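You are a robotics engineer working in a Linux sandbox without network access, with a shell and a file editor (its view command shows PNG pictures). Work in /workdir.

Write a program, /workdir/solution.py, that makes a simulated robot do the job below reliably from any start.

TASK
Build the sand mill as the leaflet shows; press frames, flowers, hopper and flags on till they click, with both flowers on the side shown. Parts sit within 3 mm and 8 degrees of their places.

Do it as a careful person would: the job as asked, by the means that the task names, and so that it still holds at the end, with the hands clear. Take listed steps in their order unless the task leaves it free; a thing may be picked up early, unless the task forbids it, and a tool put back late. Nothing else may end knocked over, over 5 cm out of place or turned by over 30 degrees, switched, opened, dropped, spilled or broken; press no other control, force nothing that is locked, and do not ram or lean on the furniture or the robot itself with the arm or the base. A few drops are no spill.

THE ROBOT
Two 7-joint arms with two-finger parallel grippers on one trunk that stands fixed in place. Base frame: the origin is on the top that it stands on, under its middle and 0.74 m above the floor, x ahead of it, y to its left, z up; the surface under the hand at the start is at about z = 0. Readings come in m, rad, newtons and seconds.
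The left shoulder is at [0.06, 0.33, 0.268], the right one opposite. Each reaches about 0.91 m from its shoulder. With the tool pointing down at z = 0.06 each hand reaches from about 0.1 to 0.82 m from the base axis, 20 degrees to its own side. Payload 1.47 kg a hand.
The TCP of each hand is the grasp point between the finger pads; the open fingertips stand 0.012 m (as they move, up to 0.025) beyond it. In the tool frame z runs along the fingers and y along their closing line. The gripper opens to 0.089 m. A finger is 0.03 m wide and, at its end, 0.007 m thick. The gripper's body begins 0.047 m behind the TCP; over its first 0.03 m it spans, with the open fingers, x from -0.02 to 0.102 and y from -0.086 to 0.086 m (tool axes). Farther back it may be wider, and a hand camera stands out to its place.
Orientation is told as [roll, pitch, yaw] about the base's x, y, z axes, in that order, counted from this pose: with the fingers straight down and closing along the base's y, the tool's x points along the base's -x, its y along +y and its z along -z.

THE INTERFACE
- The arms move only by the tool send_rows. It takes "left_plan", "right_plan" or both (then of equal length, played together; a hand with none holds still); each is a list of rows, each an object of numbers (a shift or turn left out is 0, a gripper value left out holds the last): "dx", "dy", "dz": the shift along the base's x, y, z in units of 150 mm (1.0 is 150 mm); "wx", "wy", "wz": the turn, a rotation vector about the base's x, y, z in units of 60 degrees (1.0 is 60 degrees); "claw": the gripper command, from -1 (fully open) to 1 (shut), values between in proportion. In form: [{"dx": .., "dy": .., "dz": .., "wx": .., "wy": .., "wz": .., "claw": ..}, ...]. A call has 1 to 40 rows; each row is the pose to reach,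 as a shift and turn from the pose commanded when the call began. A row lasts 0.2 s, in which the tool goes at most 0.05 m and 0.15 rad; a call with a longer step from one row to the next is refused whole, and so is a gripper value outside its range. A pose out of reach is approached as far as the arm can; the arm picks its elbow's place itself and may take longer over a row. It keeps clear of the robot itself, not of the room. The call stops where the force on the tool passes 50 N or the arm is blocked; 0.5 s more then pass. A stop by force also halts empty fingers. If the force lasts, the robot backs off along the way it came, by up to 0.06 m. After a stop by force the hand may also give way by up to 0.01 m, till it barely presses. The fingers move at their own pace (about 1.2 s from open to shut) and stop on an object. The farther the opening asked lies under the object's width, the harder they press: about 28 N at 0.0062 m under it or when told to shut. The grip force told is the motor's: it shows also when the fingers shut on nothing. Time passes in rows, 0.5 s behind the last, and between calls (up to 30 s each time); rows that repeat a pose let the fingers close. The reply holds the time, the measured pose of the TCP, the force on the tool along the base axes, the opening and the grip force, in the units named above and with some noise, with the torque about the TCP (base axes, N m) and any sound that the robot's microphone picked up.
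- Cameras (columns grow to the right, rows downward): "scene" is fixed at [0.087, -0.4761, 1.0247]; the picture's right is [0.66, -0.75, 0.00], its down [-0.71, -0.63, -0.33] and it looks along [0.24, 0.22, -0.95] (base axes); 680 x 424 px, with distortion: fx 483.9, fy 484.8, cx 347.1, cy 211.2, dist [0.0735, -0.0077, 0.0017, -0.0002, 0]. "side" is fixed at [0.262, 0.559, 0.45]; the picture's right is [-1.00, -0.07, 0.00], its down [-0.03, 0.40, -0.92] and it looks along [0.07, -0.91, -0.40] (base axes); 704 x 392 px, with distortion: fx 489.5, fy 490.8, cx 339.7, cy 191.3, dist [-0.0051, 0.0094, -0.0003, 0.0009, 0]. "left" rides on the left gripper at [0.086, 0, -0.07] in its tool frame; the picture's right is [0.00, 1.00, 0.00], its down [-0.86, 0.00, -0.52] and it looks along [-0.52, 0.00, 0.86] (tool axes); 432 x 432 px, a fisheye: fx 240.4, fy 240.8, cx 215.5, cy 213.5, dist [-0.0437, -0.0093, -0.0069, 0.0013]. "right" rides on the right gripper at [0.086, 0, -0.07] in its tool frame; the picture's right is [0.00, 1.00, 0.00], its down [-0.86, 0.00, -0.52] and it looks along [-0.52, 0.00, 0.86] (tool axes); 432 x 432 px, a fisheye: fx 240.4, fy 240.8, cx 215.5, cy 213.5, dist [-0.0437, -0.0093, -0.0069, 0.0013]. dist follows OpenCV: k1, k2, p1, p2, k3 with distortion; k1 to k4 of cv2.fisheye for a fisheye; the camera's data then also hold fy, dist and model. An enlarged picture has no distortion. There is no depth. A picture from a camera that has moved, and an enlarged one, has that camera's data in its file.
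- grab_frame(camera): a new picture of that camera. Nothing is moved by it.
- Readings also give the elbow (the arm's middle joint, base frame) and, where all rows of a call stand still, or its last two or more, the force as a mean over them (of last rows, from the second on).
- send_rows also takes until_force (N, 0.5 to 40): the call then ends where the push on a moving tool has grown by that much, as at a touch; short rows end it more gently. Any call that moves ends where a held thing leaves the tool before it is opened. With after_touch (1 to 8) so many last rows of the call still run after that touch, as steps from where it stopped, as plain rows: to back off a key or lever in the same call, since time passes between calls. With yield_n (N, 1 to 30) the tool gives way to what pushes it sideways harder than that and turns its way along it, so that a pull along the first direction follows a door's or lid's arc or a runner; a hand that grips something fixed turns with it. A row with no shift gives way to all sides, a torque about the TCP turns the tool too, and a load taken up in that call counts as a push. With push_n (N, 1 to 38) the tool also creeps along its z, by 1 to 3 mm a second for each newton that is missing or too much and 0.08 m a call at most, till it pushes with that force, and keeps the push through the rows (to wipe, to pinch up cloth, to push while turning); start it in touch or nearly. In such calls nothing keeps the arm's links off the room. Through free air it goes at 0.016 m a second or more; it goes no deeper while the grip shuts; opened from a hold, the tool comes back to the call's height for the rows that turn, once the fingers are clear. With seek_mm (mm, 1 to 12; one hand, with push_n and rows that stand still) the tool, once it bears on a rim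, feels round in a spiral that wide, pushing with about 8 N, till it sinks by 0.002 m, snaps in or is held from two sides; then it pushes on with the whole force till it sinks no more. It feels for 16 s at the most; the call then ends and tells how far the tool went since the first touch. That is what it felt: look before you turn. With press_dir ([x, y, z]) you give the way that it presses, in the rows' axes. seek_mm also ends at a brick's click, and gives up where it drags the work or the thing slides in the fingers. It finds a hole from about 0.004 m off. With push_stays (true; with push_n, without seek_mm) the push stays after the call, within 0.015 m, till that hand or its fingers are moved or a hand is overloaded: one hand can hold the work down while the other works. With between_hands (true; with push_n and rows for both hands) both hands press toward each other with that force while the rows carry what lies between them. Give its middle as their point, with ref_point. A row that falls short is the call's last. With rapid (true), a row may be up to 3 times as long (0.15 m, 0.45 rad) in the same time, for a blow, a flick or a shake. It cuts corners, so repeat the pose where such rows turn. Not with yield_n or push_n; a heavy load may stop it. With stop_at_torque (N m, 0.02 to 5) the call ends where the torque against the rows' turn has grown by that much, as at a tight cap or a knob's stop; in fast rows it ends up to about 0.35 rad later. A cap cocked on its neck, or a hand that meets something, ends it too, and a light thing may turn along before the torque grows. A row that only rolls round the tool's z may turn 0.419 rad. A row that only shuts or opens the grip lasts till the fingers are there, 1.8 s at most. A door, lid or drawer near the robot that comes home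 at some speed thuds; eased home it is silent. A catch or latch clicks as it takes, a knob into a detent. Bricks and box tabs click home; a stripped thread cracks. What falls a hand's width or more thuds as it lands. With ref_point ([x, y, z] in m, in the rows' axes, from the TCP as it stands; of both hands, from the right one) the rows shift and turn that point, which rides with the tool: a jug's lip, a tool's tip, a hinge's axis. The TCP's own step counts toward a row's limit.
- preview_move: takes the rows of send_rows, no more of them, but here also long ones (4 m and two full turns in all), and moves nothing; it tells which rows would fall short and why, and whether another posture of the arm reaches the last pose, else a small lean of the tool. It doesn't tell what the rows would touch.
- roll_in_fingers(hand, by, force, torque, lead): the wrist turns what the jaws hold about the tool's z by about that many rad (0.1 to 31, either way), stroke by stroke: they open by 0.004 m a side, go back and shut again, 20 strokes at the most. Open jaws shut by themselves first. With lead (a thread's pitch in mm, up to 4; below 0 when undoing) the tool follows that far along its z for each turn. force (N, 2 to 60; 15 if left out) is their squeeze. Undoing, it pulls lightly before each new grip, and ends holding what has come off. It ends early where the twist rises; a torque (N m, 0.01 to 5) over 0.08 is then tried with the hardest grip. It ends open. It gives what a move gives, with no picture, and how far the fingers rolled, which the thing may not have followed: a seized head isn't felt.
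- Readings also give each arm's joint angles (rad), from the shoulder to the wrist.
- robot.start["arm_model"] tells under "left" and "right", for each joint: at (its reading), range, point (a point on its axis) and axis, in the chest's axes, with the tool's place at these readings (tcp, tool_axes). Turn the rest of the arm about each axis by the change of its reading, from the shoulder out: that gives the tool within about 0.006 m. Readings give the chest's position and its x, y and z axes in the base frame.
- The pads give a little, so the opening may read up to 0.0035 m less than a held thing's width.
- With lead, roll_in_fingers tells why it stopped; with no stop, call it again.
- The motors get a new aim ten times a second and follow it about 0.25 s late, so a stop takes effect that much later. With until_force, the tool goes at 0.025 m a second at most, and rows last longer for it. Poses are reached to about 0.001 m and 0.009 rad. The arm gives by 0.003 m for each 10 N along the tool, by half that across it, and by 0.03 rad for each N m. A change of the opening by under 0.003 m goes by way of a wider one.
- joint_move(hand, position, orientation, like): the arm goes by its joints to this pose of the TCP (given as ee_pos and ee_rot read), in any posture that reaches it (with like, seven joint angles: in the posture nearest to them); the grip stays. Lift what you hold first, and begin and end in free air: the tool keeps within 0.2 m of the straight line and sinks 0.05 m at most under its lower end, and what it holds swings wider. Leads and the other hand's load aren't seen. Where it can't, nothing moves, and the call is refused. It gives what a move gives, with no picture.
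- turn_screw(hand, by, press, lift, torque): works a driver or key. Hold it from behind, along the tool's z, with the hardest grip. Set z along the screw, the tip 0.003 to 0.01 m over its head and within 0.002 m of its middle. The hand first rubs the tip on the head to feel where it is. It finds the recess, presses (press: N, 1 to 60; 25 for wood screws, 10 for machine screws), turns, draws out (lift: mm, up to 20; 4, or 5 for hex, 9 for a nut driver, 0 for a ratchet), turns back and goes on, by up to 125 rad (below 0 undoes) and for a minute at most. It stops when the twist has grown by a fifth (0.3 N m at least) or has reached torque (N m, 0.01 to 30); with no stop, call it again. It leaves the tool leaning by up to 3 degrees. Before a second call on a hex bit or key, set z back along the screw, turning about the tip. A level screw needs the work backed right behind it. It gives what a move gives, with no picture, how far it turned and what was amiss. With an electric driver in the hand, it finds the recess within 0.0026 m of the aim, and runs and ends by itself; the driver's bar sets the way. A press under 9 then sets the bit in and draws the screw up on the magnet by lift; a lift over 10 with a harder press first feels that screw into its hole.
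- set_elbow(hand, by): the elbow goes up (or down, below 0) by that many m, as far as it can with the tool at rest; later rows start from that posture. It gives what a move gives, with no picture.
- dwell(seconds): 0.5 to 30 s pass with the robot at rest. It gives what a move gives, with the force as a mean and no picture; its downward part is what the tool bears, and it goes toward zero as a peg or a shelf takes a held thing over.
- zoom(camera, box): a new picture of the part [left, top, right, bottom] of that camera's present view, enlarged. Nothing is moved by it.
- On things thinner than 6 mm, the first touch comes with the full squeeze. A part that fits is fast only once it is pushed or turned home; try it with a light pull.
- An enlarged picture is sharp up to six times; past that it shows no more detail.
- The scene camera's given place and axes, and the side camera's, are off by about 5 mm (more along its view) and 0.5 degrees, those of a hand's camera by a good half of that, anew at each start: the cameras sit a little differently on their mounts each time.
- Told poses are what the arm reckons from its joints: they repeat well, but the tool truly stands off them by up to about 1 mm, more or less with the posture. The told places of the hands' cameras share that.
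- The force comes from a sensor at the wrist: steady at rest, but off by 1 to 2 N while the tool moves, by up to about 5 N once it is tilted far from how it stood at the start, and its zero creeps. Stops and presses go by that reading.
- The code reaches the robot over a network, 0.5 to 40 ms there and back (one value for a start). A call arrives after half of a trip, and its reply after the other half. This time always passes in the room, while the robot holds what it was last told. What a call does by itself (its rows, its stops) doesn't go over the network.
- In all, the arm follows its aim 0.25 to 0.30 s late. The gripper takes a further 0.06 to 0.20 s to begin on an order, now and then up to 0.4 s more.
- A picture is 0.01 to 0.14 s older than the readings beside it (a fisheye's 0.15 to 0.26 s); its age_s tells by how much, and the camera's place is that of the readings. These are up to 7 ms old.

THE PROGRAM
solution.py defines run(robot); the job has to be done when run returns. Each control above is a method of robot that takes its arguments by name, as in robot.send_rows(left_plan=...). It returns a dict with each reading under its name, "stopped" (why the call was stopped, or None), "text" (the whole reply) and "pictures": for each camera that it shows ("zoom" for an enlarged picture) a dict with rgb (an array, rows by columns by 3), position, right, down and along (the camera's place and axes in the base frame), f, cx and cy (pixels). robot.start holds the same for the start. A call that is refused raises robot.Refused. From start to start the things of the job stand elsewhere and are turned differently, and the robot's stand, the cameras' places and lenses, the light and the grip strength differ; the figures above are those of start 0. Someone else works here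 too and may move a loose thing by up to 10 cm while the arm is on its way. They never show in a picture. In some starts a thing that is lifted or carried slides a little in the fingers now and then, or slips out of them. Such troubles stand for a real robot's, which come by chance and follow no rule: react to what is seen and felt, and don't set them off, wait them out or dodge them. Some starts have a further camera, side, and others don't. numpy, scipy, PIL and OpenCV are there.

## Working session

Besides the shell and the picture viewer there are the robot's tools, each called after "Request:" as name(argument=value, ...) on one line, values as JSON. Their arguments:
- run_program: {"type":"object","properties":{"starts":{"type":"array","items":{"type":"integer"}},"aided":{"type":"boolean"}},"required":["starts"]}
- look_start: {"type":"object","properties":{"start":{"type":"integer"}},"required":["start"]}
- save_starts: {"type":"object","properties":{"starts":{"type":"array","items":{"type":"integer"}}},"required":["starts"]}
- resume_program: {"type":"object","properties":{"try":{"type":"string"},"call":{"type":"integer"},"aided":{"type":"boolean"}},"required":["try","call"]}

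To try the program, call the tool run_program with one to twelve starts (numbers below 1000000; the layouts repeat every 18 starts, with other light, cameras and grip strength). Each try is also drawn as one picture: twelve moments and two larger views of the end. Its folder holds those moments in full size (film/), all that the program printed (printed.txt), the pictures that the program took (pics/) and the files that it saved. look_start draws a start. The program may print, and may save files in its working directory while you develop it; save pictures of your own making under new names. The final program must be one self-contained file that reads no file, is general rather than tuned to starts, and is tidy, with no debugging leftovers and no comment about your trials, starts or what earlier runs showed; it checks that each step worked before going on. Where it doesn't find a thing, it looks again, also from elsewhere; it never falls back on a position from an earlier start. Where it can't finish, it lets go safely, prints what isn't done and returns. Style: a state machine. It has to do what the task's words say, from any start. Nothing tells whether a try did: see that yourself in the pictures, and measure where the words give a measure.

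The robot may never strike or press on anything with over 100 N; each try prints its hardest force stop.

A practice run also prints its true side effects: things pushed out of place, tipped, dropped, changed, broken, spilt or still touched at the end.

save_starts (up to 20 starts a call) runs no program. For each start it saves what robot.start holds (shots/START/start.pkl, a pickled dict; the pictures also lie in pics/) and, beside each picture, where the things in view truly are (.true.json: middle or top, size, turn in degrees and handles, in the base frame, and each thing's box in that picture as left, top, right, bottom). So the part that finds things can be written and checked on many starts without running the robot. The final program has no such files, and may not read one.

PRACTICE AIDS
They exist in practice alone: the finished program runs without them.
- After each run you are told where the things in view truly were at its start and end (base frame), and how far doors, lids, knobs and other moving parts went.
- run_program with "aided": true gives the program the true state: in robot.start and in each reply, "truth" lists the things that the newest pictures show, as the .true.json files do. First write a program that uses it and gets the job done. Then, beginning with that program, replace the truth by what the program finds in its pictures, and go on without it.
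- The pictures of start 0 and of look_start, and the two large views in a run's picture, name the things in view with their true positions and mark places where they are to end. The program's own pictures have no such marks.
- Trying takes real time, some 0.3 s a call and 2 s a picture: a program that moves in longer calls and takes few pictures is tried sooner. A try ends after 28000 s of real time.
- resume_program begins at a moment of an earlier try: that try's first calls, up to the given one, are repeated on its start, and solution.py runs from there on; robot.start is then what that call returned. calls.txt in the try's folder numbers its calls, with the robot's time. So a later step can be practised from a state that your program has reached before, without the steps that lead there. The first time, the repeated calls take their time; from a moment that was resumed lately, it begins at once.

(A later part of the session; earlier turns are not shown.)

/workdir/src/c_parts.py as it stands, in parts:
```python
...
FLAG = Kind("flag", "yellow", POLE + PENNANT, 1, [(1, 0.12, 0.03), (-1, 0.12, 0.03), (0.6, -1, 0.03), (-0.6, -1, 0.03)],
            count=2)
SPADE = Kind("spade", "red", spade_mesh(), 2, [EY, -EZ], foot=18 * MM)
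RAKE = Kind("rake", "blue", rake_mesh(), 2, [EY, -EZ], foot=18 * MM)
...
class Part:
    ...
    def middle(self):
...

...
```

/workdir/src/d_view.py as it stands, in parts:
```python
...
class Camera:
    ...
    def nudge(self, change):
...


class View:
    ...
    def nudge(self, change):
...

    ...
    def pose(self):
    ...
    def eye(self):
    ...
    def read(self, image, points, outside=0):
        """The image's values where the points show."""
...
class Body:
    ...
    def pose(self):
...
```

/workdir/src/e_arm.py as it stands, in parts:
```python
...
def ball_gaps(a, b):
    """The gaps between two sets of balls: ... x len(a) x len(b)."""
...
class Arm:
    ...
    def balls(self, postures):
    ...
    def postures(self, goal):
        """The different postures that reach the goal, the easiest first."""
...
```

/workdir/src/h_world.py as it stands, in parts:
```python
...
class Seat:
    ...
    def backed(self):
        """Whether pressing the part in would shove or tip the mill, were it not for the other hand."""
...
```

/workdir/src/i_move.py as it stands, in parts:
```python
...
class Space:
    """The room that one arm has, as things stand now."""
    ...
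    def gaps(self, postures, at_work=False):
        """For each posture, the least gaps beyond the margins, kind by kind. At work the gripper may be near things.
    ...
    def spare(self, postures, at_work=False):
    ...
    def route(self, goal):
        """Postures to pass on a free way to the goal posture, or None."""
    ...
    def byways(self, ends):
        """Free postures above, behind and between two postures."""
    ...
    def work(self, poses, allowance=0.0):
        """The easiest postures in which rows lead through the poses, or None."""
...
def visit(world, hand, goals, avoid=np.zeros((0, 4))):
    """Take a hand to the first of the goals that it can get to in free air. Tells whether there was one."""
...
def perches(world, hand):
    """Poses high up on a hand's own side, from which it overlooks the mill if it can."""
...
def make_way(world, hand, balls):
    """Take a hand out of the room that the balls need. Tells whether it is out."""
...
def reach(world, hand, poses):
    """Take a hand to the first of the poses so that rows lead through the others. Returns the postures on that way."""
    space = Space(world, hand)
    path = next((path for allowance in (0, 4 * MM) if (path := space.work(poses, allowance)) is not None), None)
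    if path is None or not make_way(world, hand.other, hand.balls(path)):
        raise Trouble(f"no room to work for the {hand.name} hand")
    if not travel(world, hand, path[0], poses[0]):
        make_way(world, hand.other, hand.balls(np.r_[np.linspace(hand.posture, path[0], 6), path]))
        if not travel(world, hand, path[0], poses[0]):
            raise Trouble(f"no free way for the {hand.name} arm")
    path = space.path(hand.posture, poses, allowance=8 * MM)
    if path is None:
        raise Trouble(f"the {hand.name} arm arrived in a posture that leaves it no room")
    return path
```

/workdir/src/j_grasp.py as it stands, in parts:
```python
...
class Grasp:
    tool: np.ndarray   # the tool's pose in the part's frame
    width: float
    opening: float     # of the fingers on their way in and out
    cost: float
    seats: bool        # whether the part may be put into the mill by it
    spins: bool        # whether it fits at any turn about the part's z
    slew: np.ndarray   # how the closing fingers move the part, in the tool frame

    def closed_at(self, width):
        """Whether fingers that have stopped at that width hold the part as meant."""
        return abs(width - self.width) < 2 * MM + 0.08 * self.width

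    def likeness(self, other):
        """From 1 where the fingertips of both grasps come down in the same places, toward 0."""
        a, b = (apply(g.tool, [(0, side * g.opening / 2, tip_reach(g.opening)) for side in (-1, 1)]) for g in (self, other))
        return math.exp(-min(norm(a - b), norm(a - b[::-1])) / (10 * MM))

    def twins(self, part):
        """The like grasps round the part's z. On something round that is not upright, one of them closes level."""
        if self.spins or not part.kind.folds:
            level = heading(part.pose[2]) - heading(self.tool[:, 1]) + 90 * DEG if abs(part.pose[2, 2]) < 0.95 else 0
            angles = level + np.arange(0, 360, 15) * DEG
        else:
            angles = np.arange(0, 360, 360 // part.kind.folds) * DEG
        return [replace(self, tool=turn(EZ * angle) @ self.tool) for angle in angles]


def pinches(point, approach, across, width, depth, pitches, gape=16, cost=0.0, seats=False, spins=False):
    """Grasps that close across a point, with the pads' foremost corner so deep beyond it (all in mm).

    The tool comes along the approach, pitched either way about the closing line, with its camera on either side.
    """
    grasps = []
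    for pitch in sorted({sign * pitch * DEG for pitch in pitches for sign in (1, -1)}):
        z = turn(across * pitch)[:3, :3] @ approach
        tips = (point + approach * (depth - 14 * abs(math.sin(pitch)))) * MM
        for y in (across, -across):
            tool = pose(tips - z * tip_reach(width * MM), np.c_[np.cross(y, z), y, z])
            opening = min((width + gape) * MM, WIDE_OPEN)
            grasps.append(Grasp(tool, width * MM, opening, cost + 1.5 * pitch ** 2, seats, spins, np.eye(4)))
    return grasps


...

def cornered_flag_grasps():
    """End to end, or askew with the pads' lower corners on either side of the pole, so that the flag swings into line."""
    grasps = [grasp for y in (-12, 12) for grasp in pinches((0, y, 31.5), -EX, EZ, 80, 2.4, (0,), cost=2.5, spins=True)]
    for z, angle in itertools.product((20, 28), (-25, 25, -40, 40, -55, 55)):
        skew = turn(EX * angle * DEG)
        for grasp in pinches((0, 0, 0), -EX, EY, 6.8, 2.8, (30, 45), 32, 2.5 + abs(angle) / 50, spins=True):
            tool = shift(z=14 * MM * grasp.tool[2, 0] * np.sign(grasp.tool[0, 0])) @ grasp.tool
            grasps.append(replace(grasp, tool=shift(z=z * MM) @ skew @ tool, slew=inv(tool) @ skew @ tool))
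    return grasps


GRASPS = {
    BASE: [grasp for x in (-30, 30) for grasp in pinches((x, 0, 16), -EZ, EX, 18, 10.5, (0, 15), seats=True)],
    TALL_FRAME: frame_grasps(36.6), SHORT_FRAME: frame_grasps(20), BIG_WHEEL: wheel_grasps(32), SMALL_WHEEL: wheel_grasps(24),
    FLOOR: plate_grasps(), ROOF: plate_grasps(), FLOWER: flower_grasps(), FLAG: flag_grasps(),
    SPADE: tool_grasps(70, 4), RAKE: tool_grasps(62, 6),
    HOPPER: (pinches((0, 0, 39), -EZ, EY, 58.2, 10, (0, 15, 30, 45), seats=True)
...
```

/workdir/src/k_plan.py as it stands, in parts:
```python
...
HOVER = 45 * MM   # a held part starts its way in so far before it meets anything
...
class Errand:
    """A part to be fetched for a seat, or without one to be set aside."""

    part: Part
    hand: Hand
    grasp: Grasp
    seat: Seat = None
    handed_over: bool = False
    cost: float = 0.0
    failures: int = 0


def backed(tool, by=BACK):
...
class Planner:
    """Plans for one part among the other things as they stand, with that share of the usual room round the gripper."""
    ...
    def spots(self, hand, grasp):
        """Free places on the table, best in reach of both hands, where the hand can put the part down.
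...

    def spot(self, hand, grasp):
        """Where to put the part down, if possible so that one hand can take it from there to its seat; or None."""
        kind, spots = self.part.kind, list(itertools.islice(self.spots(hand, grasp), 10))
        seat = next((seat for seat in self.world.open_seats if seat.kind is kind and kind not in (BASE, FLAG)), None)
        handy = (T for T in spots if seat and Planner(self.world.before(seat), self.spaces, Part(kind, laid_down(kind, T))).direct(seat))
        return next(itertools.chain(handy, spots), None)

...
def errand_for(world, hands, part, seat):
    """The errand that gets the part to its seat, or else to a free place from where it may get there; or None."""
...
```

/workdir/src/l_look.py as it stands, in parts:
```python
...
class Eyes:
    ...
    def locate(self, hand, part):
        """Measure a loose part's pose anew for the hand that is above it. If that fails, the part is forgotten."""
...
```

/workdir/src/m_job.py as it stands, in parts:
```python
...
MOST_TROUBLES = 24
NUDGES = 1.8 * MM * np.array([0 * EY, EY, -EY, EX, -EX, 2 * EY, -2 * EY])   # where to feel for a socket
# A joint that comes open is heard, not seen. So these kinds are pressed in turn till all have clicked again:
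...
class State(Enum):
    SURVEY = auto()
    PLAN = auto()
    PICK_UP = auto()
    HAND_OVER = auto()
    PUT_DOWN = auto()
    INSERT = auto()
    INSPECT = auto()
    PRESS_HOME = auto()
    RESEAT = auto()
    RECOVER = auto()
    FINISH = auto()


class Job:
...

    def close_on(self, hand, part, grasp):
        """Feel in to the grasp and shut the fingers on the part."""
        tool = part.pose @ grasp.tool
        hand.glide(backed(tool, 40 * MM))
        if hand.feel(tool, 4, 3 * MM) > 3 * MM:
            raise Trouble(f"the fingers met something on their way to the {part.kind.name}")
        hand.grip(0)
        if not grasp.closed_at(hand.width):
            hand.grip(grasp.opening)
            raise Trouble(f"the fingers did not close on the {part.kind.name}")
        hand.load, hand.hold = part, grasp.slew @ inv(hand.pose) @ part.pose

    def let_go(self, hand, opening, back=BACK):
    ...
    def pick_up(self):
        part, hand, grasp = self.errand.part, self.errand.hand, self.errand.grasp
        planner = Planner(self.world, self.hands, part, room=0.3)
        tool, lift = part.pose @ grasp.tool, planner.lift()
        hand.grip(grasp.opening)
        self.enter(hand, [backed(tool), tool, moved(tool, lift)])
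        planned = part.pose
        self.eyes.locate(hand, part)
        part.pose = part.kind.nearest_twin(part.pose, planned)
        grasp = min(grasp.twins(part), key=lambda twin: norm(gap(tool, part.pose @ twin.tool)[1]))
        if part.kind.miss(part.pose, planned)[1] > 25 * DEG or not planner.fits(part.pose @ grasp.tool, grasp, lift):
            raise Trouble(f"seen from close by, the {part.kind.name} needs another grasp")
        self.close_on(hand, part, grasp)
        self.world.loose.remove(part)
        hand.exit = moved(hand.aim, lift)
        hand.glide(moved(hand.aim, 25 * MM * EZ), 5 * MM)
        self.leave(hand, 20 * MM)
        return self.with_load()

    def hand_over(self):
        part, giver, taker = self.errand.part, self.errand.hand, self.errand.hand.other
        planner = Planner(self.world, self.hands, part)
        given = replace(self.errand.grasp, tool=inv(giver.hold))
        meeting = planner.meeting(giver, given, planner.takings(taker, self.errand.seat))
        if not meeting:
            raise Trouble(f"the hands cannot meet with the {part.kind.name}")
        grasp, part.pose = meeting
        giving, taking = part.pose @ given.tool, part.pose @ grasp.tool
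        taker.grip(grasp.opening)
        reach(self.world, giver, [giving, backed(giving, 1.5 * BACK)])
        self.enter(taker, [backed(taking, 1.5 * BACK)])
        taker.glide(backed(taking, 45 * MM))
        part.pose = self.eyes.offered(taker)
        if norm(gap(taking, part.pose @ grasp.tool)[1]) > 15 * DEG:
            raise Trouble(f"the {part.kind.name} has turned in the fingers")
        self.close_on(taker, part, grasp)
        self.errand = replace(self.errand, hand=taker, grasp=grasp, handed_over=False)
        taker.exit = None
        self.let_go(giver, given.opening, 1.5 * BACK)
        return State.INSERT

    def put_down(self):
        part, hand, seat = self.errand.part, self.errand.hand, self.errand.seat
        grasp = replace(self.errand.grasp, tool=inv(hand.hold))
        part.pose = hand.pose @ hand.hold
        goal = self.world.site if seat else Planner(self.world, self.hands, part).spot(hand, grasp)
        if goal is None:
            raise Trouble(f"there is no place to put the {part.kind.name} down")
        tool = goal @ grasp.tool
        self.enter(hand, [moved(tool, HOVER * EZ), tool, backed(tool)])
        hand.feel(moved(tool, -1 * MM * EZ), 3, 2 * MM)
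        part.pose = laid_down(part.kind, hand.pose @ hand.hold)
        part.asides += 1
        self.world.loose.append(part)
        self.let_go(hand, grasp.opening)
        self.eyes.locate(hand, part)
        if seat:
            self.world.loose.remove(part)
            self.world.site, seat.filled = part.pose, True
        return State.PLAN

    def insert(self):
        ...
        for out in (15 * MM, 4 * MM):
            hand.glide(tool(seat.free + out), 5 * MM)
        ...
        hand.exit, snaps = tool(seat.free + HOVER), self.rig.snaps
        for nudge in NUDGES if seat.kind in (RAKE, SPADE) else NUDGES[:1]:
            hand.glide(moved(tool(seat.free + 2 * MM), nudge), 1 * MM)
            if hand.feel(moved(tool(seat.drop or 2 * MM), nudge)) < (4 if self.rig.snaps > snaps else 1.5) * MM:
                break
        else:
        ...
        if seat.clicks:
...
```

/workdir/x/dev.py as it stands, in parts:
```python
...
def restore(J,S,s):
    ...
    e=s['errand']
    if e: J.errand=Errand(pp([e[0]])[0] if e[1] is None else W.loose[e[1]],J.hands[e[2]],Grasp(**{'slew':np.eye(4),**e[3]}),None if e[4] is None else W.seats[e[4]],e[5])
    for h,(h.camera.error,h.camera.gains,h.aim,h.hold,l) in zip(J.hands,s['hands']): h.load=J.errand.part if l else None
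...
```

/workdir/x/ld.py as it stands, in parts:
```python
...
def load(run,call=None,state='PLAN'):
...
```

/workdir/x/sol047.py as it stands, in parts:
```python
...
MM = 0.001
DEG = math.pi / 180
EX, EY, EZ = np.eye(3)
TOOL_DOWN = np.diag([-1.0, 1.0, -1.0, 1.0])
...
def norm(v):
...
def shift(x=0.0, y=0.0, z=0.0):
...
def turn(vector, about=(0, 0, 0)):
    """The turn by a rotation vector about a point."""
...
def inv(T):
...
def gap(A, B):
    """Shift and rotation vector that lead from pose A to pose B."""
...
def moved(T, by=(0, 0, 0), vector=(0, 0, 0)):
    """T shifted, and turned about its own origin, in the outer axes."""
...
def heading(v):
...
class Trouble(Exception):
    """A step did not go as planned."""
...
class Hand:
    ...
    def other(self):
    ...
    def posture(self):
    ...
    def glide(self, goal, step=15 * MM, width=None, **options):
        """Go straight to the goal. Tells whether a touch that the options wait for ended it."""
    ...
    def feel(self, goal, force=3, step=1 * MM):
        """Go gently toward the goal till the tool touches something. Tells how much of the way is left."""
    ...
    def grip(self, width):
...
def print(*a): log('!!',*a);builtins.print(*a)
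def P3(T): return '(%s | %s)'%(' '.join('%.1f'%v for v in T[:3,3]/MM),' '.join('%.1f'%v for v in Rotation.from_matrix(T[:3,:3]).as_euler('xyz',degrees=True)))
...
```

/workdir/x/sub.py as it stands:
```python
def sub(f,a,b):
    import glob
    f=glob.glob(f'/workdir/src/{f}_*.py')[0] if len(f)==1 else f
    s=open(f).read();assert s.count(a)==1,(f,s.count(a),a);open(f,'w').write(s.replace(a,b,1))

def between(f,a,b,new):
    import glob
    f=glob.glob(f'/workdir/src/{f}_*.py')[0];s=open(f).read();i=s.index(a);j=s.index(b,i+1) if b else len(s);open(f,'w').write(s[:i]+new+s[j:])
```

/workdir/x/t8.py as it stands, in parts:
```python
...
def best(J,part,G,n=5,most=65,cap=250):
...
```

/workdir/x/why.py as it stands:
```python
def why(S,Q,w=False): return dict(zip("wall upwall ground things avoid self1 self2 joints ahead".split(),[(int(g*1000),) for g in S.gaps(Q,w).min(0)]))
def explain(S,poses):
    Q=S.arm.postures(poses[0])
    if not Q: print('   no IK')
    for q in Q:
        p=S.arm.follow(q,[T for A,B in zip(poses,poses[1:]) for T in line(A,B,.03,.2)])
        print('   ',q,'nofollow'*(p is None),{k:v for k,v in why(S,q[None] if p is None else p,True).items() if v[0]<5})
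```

View /workdir/m0.png

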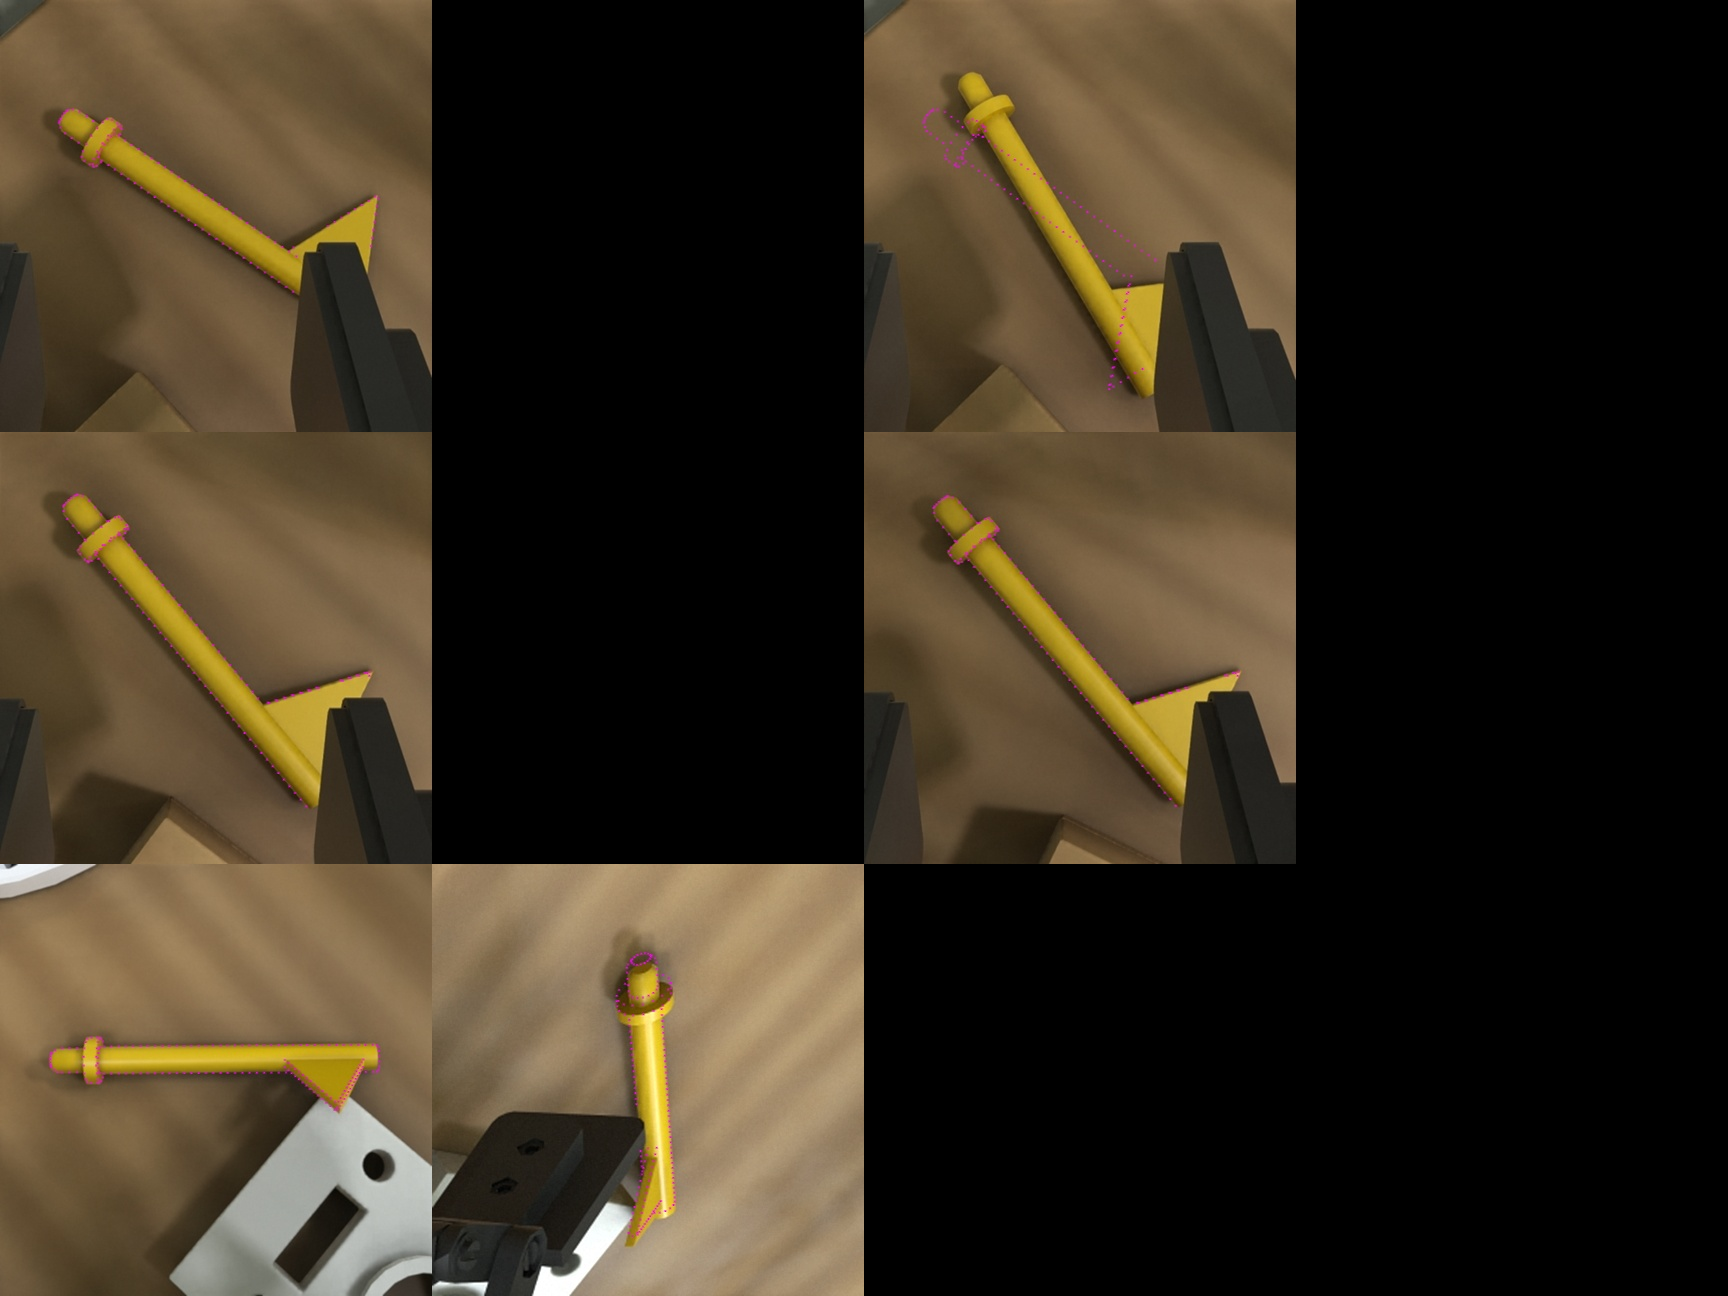

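```bash
cd /workdir; cat > x/t11.py <<'E'
import sys;sys.argv=['','', '', ''];__name__='x'
exec(open('x/t8.py').read())
J=load('049_start110',96);p=min((p for p in J.world.loose if p.kind is FLAG),key=lambda p:p.middle[0])
print([ (q.kind.name,(q.middle*1000).round()) for q in J.world.things if norm(q.middle-p.middle)<.25])
G=[g for z in (26,19,12,36) for g in pinches((0,0,z),-EX,EY,6.8,3.4,(0,10,20,30,40,50,60),7,spins=True)]
best(J,p,G,6,cap=400)
G=[g for y in (-12,12,0) for g in pinches((0, y, 31.5), -EX, EZ, 80, 2.4, (0,), cost=2.5, spins=True)]
best(J,p,G,4)
J=load('049_start118',122);h=J.errand.hand;part=J.errand.part;J.world.tight=1
grasp=replace(J.errand.grasp,tool=inv(h.hold));part.pose=h.pose@h.hold
goal=Planner(J.world,J.hands,part).spot(h,grasp);tool=goal@grasp.tool;print(P3(goal))
path=Space(J.world,h).work([moved(tool,HOVER*EZ),tool,backed(tool)]);print(path is None)
o=h.other;B=h.balls(path);print(ball_gaps(o.balls()[np.sum(o.arm.links==0):],B).min())
S=Space(J.world,o,np.r_[h.balls(),B])
for g in perches(J.world,o):
    Q=o.arm.postures(g)
    if len(Q): s=S.spare(Q);print(int(s.max()*1000),int(S.gaps(Q)[s.argmax()].argmin()),end='; ')
print(why(Space(J.world,o,h.balls()),o.posture[None]))
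E
OMP_NUM_THREADS=1 python3 x/t11.py | cut -c1-260
```

```text
[('flower', array([ 289., -364.,   29.])), ('spade', array([ 340., -313.,   53.])), ('rake', array([ 339., -380.,   48.])), ('flag', array([ 156., -413.,    4.])), ('hopper', array([ 180., -168.,   23.])), ('stand', array([ 314., -289.,   15.]))]
flag (171.6 -442.1 5.8 | -125.7 87.1 -24.1) fitting 39 lift [0.    0.    0.075] wall [-0.112 -0.478] [0.688 1.094]
   left (168.2 -425.5 28.7 | 0.0 -11.7 -78.5) w7 [1.12, 1.41, 1.01, 0.68, -1.1, 1.17, -2.79] [{'avoid': -25}, {'avoid': -29}, {'avoid': -25}]
   left (166.8 -418.6 28.5 | 0.0 -11.7 -78.5) w7 [1.07, 1.38, 1.01, 0.79, -1.1, 1.14, -2.75] [{'avoid': -26}, {'avoid': -33}, {'avoid': -26}]
   left (168.2 -425.5 28.7 | 0.0 -11.7 -78.5) w7 [1.24, 1.28, 0.53, 0.72, -0.59, 1.03, -2.89] [{'avoid': -29}, {'avoid': -29}, {'avoid': -29}]
flag (171.6 -442.1 5.8 | -125.7 87.1 -24.1) fitting 1 lift [0.    0.    0.075] wall [-0.112 -0.478] [0.688 1.094]
   right (165.9 -410.6 22.5 | -2.4 45.0 9.9) w80 [0.65, 0.04, -0.83, 2.85, -0.32, 1.03, 3.03] [{'wall': -5, 'joints': 0}, False, False]
   right (165.9 -410.6 22.5 | -2.4 45.0 9.9) w80 [1.03, 0.06, -1.2, 2.85, -0.28, 1.02, 3.0] [{'wall': -23, 'joints': 2}, False, False]
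(424.3 -278.2 5.6 | 91.7 -31.0 0.3)
False
-0.014121764573525
-79 4; -112 0; -65 4; -125 0; -52 4; -86 4; -18 4; -86 4; -55 4; -294 0; -37 4; -150 0; -34 4; -50 4; -3 4; -51 4; -17 4; -70 8; -5 4; -296 0; -29 4; -104 0; -9 4; -74 0; -9 4; -12 4; -6 4; -16 4; 2 0; -33 8; -15 4; -6 7; -10 4; 10 0; -12 4; -14 0; {'wall': (8
```

```bash
cd /workdir; cat > x/t11.py <<'E'
exec(open('x/ld.py').read())
J=load('049_start118',122);h=J.errand.hand;part=J.errand.part;J.world.tight=1
grasp=replace(J.errand.grasp,tool=inv(h.hold));part.pose=h.pose@h.hold
print([(T[:2,3]*1000).round() for T in itertools.islice(Planner(J.world,J.hands,part).spots(h,grasp),10)],J.world.low,P3(J.world.site))
goal=Planner(J.world,J.hands,part).spot(h,grasp);tool=goal@grasp.tool;print(P3(goal))
path=Space(J.world,h).work([moved(tool,HOVER*EZ),tool,backed(tool)])
o=h.other;B=h.balls(path)
S=Space(J.world,o,np.r_[h.balls(),B]);S2=Space(J.world,o,h.balls())
print(why(S2,o.posture[None]))
for g in perches(J.world,o):
    Q=o.arm.postures(g)
    for q in Q[S.spare(Q)>.003][:2]: print(P3(g),q,S2.route(q))
R=S.byways(np.array([o.posture]*2));print(len(R),[S2.route(q) is not None for q in R[:6]])
E
OMP_NUM_THREADS=1 python3 x/t11.py | cut -c1-360; sed -n 60,216p src/e_arm.py | grep -n "def \|\"\"\"" | cut -c1-150
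```

```text
[array([ 424., -278.]), array([ 96., 118.]), array([ 452., -334.]), array([ 444., -278.]), array([ 466., -311.]), array([116., 158.]), array([424., 302.]), array([466., 289.]), array([401., 316.]), array([466., 309.])] [-0.168 -0.48 ] (320.0 18.1 0.0 | 0.0 0.0 -90.0)
(424.3 -278.2 5.6 | 91.7 -31.0 0.3)
{'wall': (80,), 'upwall': (154,), 'ground': (300,), 'things': (1000,), 'avoid': (11,), 'self1': (121,), 'self2': (176,), 'joints': (63,), 'ahead': (71,)}
(360.1 -180.1 567.9 | 180.0 0.0 180.0) [ 1.127 -0.164 -0.523  1.138 -0.097  2.143 -2.585] None
0 []
1:    """Balls that fill the boxes, one for each cell of about that size."""
11:def box_distance(boxes, points):
12:    """For each point, the distance to the nearest box (below 0 inside)."""
17:def balls_at(T, balls):
18:    """The balls at one pose or at many."""
23:def ball_gaps(a, b):
24:    """The gaps between two sets of balls: ... x len(a) x len(b)."""
31:    """One arm's kinematics. Postures are arrays of seven angles, and may come many at once."""
33:    def __init__(self, model, chest):
45:    def _wrap_in_balls(self):
64:    def motions(self, postures):
65:        """How the foot and each link have moved from the known posture: ... x 8 x 4 x 4."""
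76:    def tool_at(self, postures):
79:    def balls(self, postures):
84:    def wrist_ahead(self, balls):
85:        """How far the wrist is out in front of the first joint's axis, told from the arm's balls."""
89:    def twists(self, links):
90:        """How the tool shifts and turns with each joint: ... x 7 x 6."""
96:    def give(self, posture, force, lever):
97:        """The shift and turn by which the tool yields to a force that acts so far from the TCP."""
104:    def leeway(self, postures):
105:        """How far each joint is from the nearer end of its range."""
108:    def solve(self, goals, seeds, elbow_freedom=1.0):
109:        """Postures near the seeds that reach the goals, and which of them do so within the joints' ranges."""
125:    def follow(self, posture, poses):
126:        """The postures that rows through these poses lead to, or None if the arm cannot follow them."""
135:    def strain(self, q):
136:        """How awkward postures are."""
140:    def choices(self, goals, elbows=(0, -0.7, 0.7)):
141:        """For each of many goals some postures, and their strains: infinite where they do not reach it."""
151:    def postures(self, goal):
152:        """The different postures that reach the goal, the easiest first."""
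```

```bash
cd /workdir; cat > /tmp/e.py <<'E'
import sys;sys.path.insert(0,'x')
from sub import *
sub('i','''    if path is None or not make_way(world, hand.other, hand.balls(path)):
        raise Trouble(f"no room to work for the {hand.name} hand")
''','''    if path is None:
        raise Trouble(f"no room to work for the {hand.name} hand")
    if not make_way(world, hand.other, hand.balls(path)):
        visit(world, hand, perches(world, hand))
        if not make_way(world, hand.other, hand.balls(path)):
            raise Trouble(f"the {hand.other.name} arm cannot make way")
''')
sub('j','''    slew: np.ndarray   # how the closing fingers move the part, in the tool frame
''','''    nudge: np.ndarray = None   # if the fingers only turn the part: how, in its own frame
''')
sub('j',', seats, spins, np.eye(4)))',', seats, spins))')
between('j','def cornered_flag_grasps','GRASPS = {','''def cornered_flag_grasps():
    """End to end, or askew with the pads' lower corners on either side of the pole.

    Far askew the fingers cannot hold it, but they swing it part of the way into line with them.
    """
    grasps = [grasp for y in (-12, 12) for grasp in pinches((0, y, 31.5), -EX, EZ, 80, 2.4, (0,), cost=2.5, spins=True)]
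    for z, depth, side, angle in itertools.product((20, 28), (4.5, 3), (-1, 1), (0, 8, 16, 42, 55)):
        skew, swung = (turn(EX * side * a * DEG, EZ * z * MM) for a in (angle, angle - 28))
        cost = 2.5 + 3 / depth + (angle / 20 if angle < 28 else 3 + 100 / angle)
        for grasp in pinches((0, 0, z), -EX, EY, 6.8, depth, (30, 45), 12 + 0.4 * angle, cost, spins=True):
            grasp.tool = skew @ shift(z=14 * MM * grasp.tool[2, 0] * np.sign(grasp.tool[0, 0])) @ grasp.tool
            grasps.append(grasp if angle < 28 else replace(grasp, width=10 * MM, nudge=swung))
    return grasps


''')
sub('j','''        return [replace(self, tool=turn(EZ * angle) @ self.tool) for angle in angles]''','''        return [replace(self, tool=turn(EZ * angle) @ self.tool) for angle in angles]''')
sub('j','if the fingers only turn the part: how, in its own frame','if the fingers only turn the part: how, in the tool frame')
sub('j','nudge=swung))','nudge=inv(grasp.tool) @ swung @ grasp.tool))')
sub('m','''    def close_on(self, hand, part, grasp):
        """Feel in to the grasp and shut the fingers on the part."""
        tool = part.pose @ grasp.tool
        hand.glide(backed(tool, 40 * MM))
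        if hand.feel(tool, 4, 3 * MM) > 3 * MM:
            raise Trouble(f"the fingers met something on their way to the {part.kind.name}")
        hand.grip(0)
''','''    def feel_in(self, hand, part, grasp):
        tool = part.pose @ grasp.tool
        hand.glide(backed(tool, 40 * MM))
        if hand.feel(tool, 4, 3 * MM) > 3 * MM:
            raise Trouble(f"the fingers met something on their way to the {part.kind.name}")

    def close_on(self, hand, part, grasp):
        self.feel_in(hand, part, grasp)
        hand.grip(0)
''')
sub('m','part, grasp.slew @ inv(hand.pose) @ part.pose','part, inv(hand.pose) @ part.pose')
sub('m','''        self.close_on(hand, part, grasp)
        self.world.loose.remove(part)
''','''        if grasp.nudge is not None:
            self.errand.grasp = grasp
            return State.NUDGE
        self.close_on(hand, part, grasp)
        self.world.loose.remove(part)
''')
sub('m','''    def hand_over(self):''','''    def nudge(self):
        """Turn a cornered part between the closing fingers, toward a line in which it can be picked up."""
        part, hand, grasp = self.errand.part, self.errand.hand, self.errand.grasp
        self.feel_in(hand, part, grasp)
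        hand.grip(grasp.width)
        part.pose = part.pose @ grasp.tool @ grasp.nudge @ inv(grasp.tool)
        part.asides += 1
        self.let_go(hand, grasp.opening)
        self.eyes.locate(hand, part)
        return State.PLAN

    def hand_over(self):''')
sub('m','    HAND_OVER = auto()\n','    NUDGE = auto()\n    HAND_OVER = auto()\n')
sub('m','NUDGES = 1.8','PROBES = 1.8')
sub('m','''        for nudge in NUDGES if seat.kind in (RAKE, SPADE) else NUDGES[:1]:
            hand.glide(moved(tool(seat.free + 2 * MM), nudge), 1 * MM)
            if hand.feel(moved(tool(seat.drop or 2 * MM), nudge))''','''        for probe in PROBES if seat.kind in (RAKE, SPADE) else PROBES[:1]:
            hand.glide(moved(tool(seat.free + 2 * MM), probe), 1 * MM)
            if hand.feel(moved(tool(seat.drop or 2 * MM), probe))''')
sub('m','''Planner(self.world, self.hands, part).spot(hand, grasp)
        if goal is None:
            raise Trouble(f"there is no place to put the {part.kind.name} down")
''','''Planner(self.world, self.hands, part).spot(hand, grasp, self.errand.spots_tried)
        if goal is None:
            self.world.tight = 2
            raise Trouble(f"there is no place to put the {part.kind.name} down")
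        self.errand.spots_tried += (goal,)
''')
sub('k','    failures: int = 0\n','    failures: int = 0\n    spots_tried: tuple = ()\n')
sub('k','''    def spot(self, hand, grasp):
        """Where to put the part down, if possible so that one hand can take it from there to its seat; or None."""
        kind, spots = self.part.kind, list(itertools.islice(self.spots(hand, grasp), 10))
''','''    def spot(self, hand, grasp, tried):
        """Where to put the part down, or None: if possible away from the spots tried, and handy for its seat."""
        kind, spots = self.part.kind, list(itertools.islice(self.spots(hand, grasp), 10))
        spots = [T for T in spots if all(norm(gap(T, other)[0]) > 0.08 for other in tried)] or spots
''')
E
python3 /tmp/e.py; sed -i "s/Grasp(\*\*{'slew':np.eye(4),\*\*e\[3\]})/Grasp(**{k:v for k,v in e[3].items() if k!='slew'})/" x/dev.py; grep -n "slew\|\.spot(" x/*.py src/*.py | grep -v sol047 | cut -c1-200; cat x/pl.py
cat > x/t11.py <<'E'
exec(open('x/ld.py').read())
for call in (96,148,195):
  J=load('049_start110',call);p=min((p for p in J.world.loose if p.kind is FLAG),key=lambda p:p.middle[0])
  for i in range(5):
    t=time.time()
    for J.world.tight in (0,1,2):
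        e=errand_for(J.world,J.hands,p,None)
        if e: break
    if not e: print('none');break
    g=e.grasp;print('heading %.0f'%(heading(p.pose[:,2])/DEG),'tight',J.world.tight,e.hand.name,P3(p.pose@g.tool@TOOL_DOWN),'w',g.width,g.opening,'cost %.1f'%e.cost,g.nudge is not None,'%.0fs'%(time.time()-t))
    if g.nudge is None: break
    p.pose=p.pose@g.tool@g.nudge@inv(g.tool);p.asides+=1
E
OMP_NUM_THREADS=1 python3 x/t11.py | cut -c1-360
```

```text
x/dev.py:88:    if e: J.errand=Errand(pp([e[0]])[0] if e[1] is None else W.loose[e[1]],J.hands[e[2]],Grasp(**{k:v for k,v in e[3].items() if k!='slew'}),None if e[4] is None else W.seats[e[4]],e[5])
x/mc.py:23:            e.part.asides+=1;e.part.pose=laid_down(e.part.kind,Planner(W,J.hands,e.part).spot(e.hand,e.grasp))
x/pl.py:16:        else: e.part.asides+=1;e.part.pose=Planner(W,J.hands,e.part).spot(e.hand,e.grasp)
x/sol044.py:1637:    slew: np.ndarray   # how the closing fingers move the part, in the tool frame
x/sol044.py:1717:        grasps += [replace(grasp, tool=skew @ grasp.tool, slew=inv(grasp.tool) @ skew @ grasp.tool)
x/sol044.py:1942:        return next((errand for errand in errands if self.spot(errand.hand, errand.grasp) is not None), None)
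x/sol044.py:2365:        hand.load, hand.hold = part, grasp.slew @ inv(hand.pose) @ part.pose
x/sol044.py:2474:        goal = self.world.site if seat else Planner(self.world, self.hands, part).spot(hand, grasp)
x/sol044.py:2716:    if e: J.errand=Errand(pp([e[0]])[0] if e[1] is None else W.loose[e[1]],J.hands[e[2]],Grasp(**{'slew':np.eye(4),**e[3]}),None if e[4] is None else W.seats[e[4]],e[5])
x/t11.py:5:goal=Planner(J.world,J.hands,part).spot(h,grasp);tool=goal@grasp.tool;print(P3(goal))
x/t16.py:7:    for e in E[:2]: print(P.spot(e.hand,e.grasp))
src/m_job.py:211:        goal = self.world.site if seat else Planner(self.world, self.hands, part).spot(hand, grasp, self.errand.spots_tried)
# offline planner walk-through from x/w*.pkl or a snapshot
exec(open('/workdir/x/lib.py').read())
K={k.name:k for k in KIT+[LEAFLET,RACK,STAND]}
def walk(J):
    W=J.world;t=time.time()
    if not W.mill:
        base=next(p for p in W.loose if p.kind is BASE);W.site=choose_site(W,J.hands,base);print('site',P3(W.site),'base',P3(base.pose),'%.0fs'%(time.time()-t),flush=True)
        if W.site is base.pose: W.loose.remove(base);W.seats[0].filled=True
    out=[]
    try:
      for n in range(40):
        if not W.open_seats: break
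        t=time.time();e=next_errand(W,J.hands);out.append('%s:%s%s%s(%d°,%.1f,%.0fs)'%(e.part.kind.name.split()[0],e.hand.name[0],'>HO'*e.handed_over,'' if e.seat else '>ASIDE',lean(e.part.pose@e.grasp.tool)/DEG,e.cost,time.time()-t))
        print(' ',out.pop(),end='',flush=True)
        if e.seat: W.loose.remove(e.part);e.seat.filled=True
        else: e.part.asides+=1;e.part.pose=Planner(W,J.hands,e.part).spot(e.hand,e.grasp)
    except Trouble as x: out.append('FAIL '+str(x))
    print(' ',*out,flush=True)
if __name__=='__main__':
  for a in sys.argv[1:]:
    if '_' in a:
        d=glob.glob(f'runs/{a}')[0];i=int(d.split('start')[1])%18;S=pickle.load(open(d+'/snap.pkl','rb'));s=[v for k,v in S.items() if k!='static' and v['state']=='PLAN'][0];S=S['static']
        parts=s['loose']+([('base',s['site'])] if s['filled'][0] else [])+S['fixtures'];C,low,high=S['clutter'].astype(float),S['low'],S['high']
    else:
        i=int(a);parts,C,low,high=pickle.load(open(f'x/w{i}.pkl','rb'))
        sp=[T for n,T in parts if n=='spade'][0][:3,3]*(1,1,0);parts=[p for p in parts if p[0] not in('rake','spade')]
        parts+=[('spade',pose(sp+(0,0,.004))@turn(EZ*90*DEG)),('rake',pose(sp+(0,-.066,.004))@turn(EZ*90*DEG)),('stand',pose(sp-(0,.033,0))),('rack',pose(np.mean([T[:3,3]*(1,1,0) for n,T in parts if 'frame' in n],0)))]
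    class Rb: start=start(i)
    J=Job(Rb);W=J.world;W.low,W.high,W.clutter,W.ground=low,high,C,0
    W.loose=[Part(K[n],T) for n,T in parts if K[n] in KIT];W.fixtures=[Part(K[n],T) for n,T in parts if K[n] not in KIT]
    for p in W.loose: p.pose=body_of(p).pose
    print(a,end=' ')
    try: walk(J)
    except Trouble as x: print(x)
heading 102 tight 1 right (172.7 -416.4 27.9 | -2.0 45.9 45.1) w 0.01 0.040799999999999996 cost 12.8 True 6s
heading 75 tight 1 left (170.1 -414.1 28.9 | -1.2 31.1 31.9) w 0.01 0.0356 cost 10.7 True 4s
heading 61 tight 1 left (174.6 -408.3 27.7 | -0.3 46.4 52.3) w 0.0068 0.022 cost 6.7 False 2s
heading 77 tight 1 left (171.0 -414.0 28.8 | -1.5 31.4 34.2) w 0.01 0.0356 cost 10.6 True 4s
heading 63 tight 1 left (172.5 -415.8 27.8 | -0.8 46.8 46.4) w 0.0068 0.0252 cost 6.9 False 3s
heading 66 tight 1 right (167.6 -416.3 27.8 | -0.7 46.8 49.3) w 0.0068 0.0252 cost 8.9 False 3s
```

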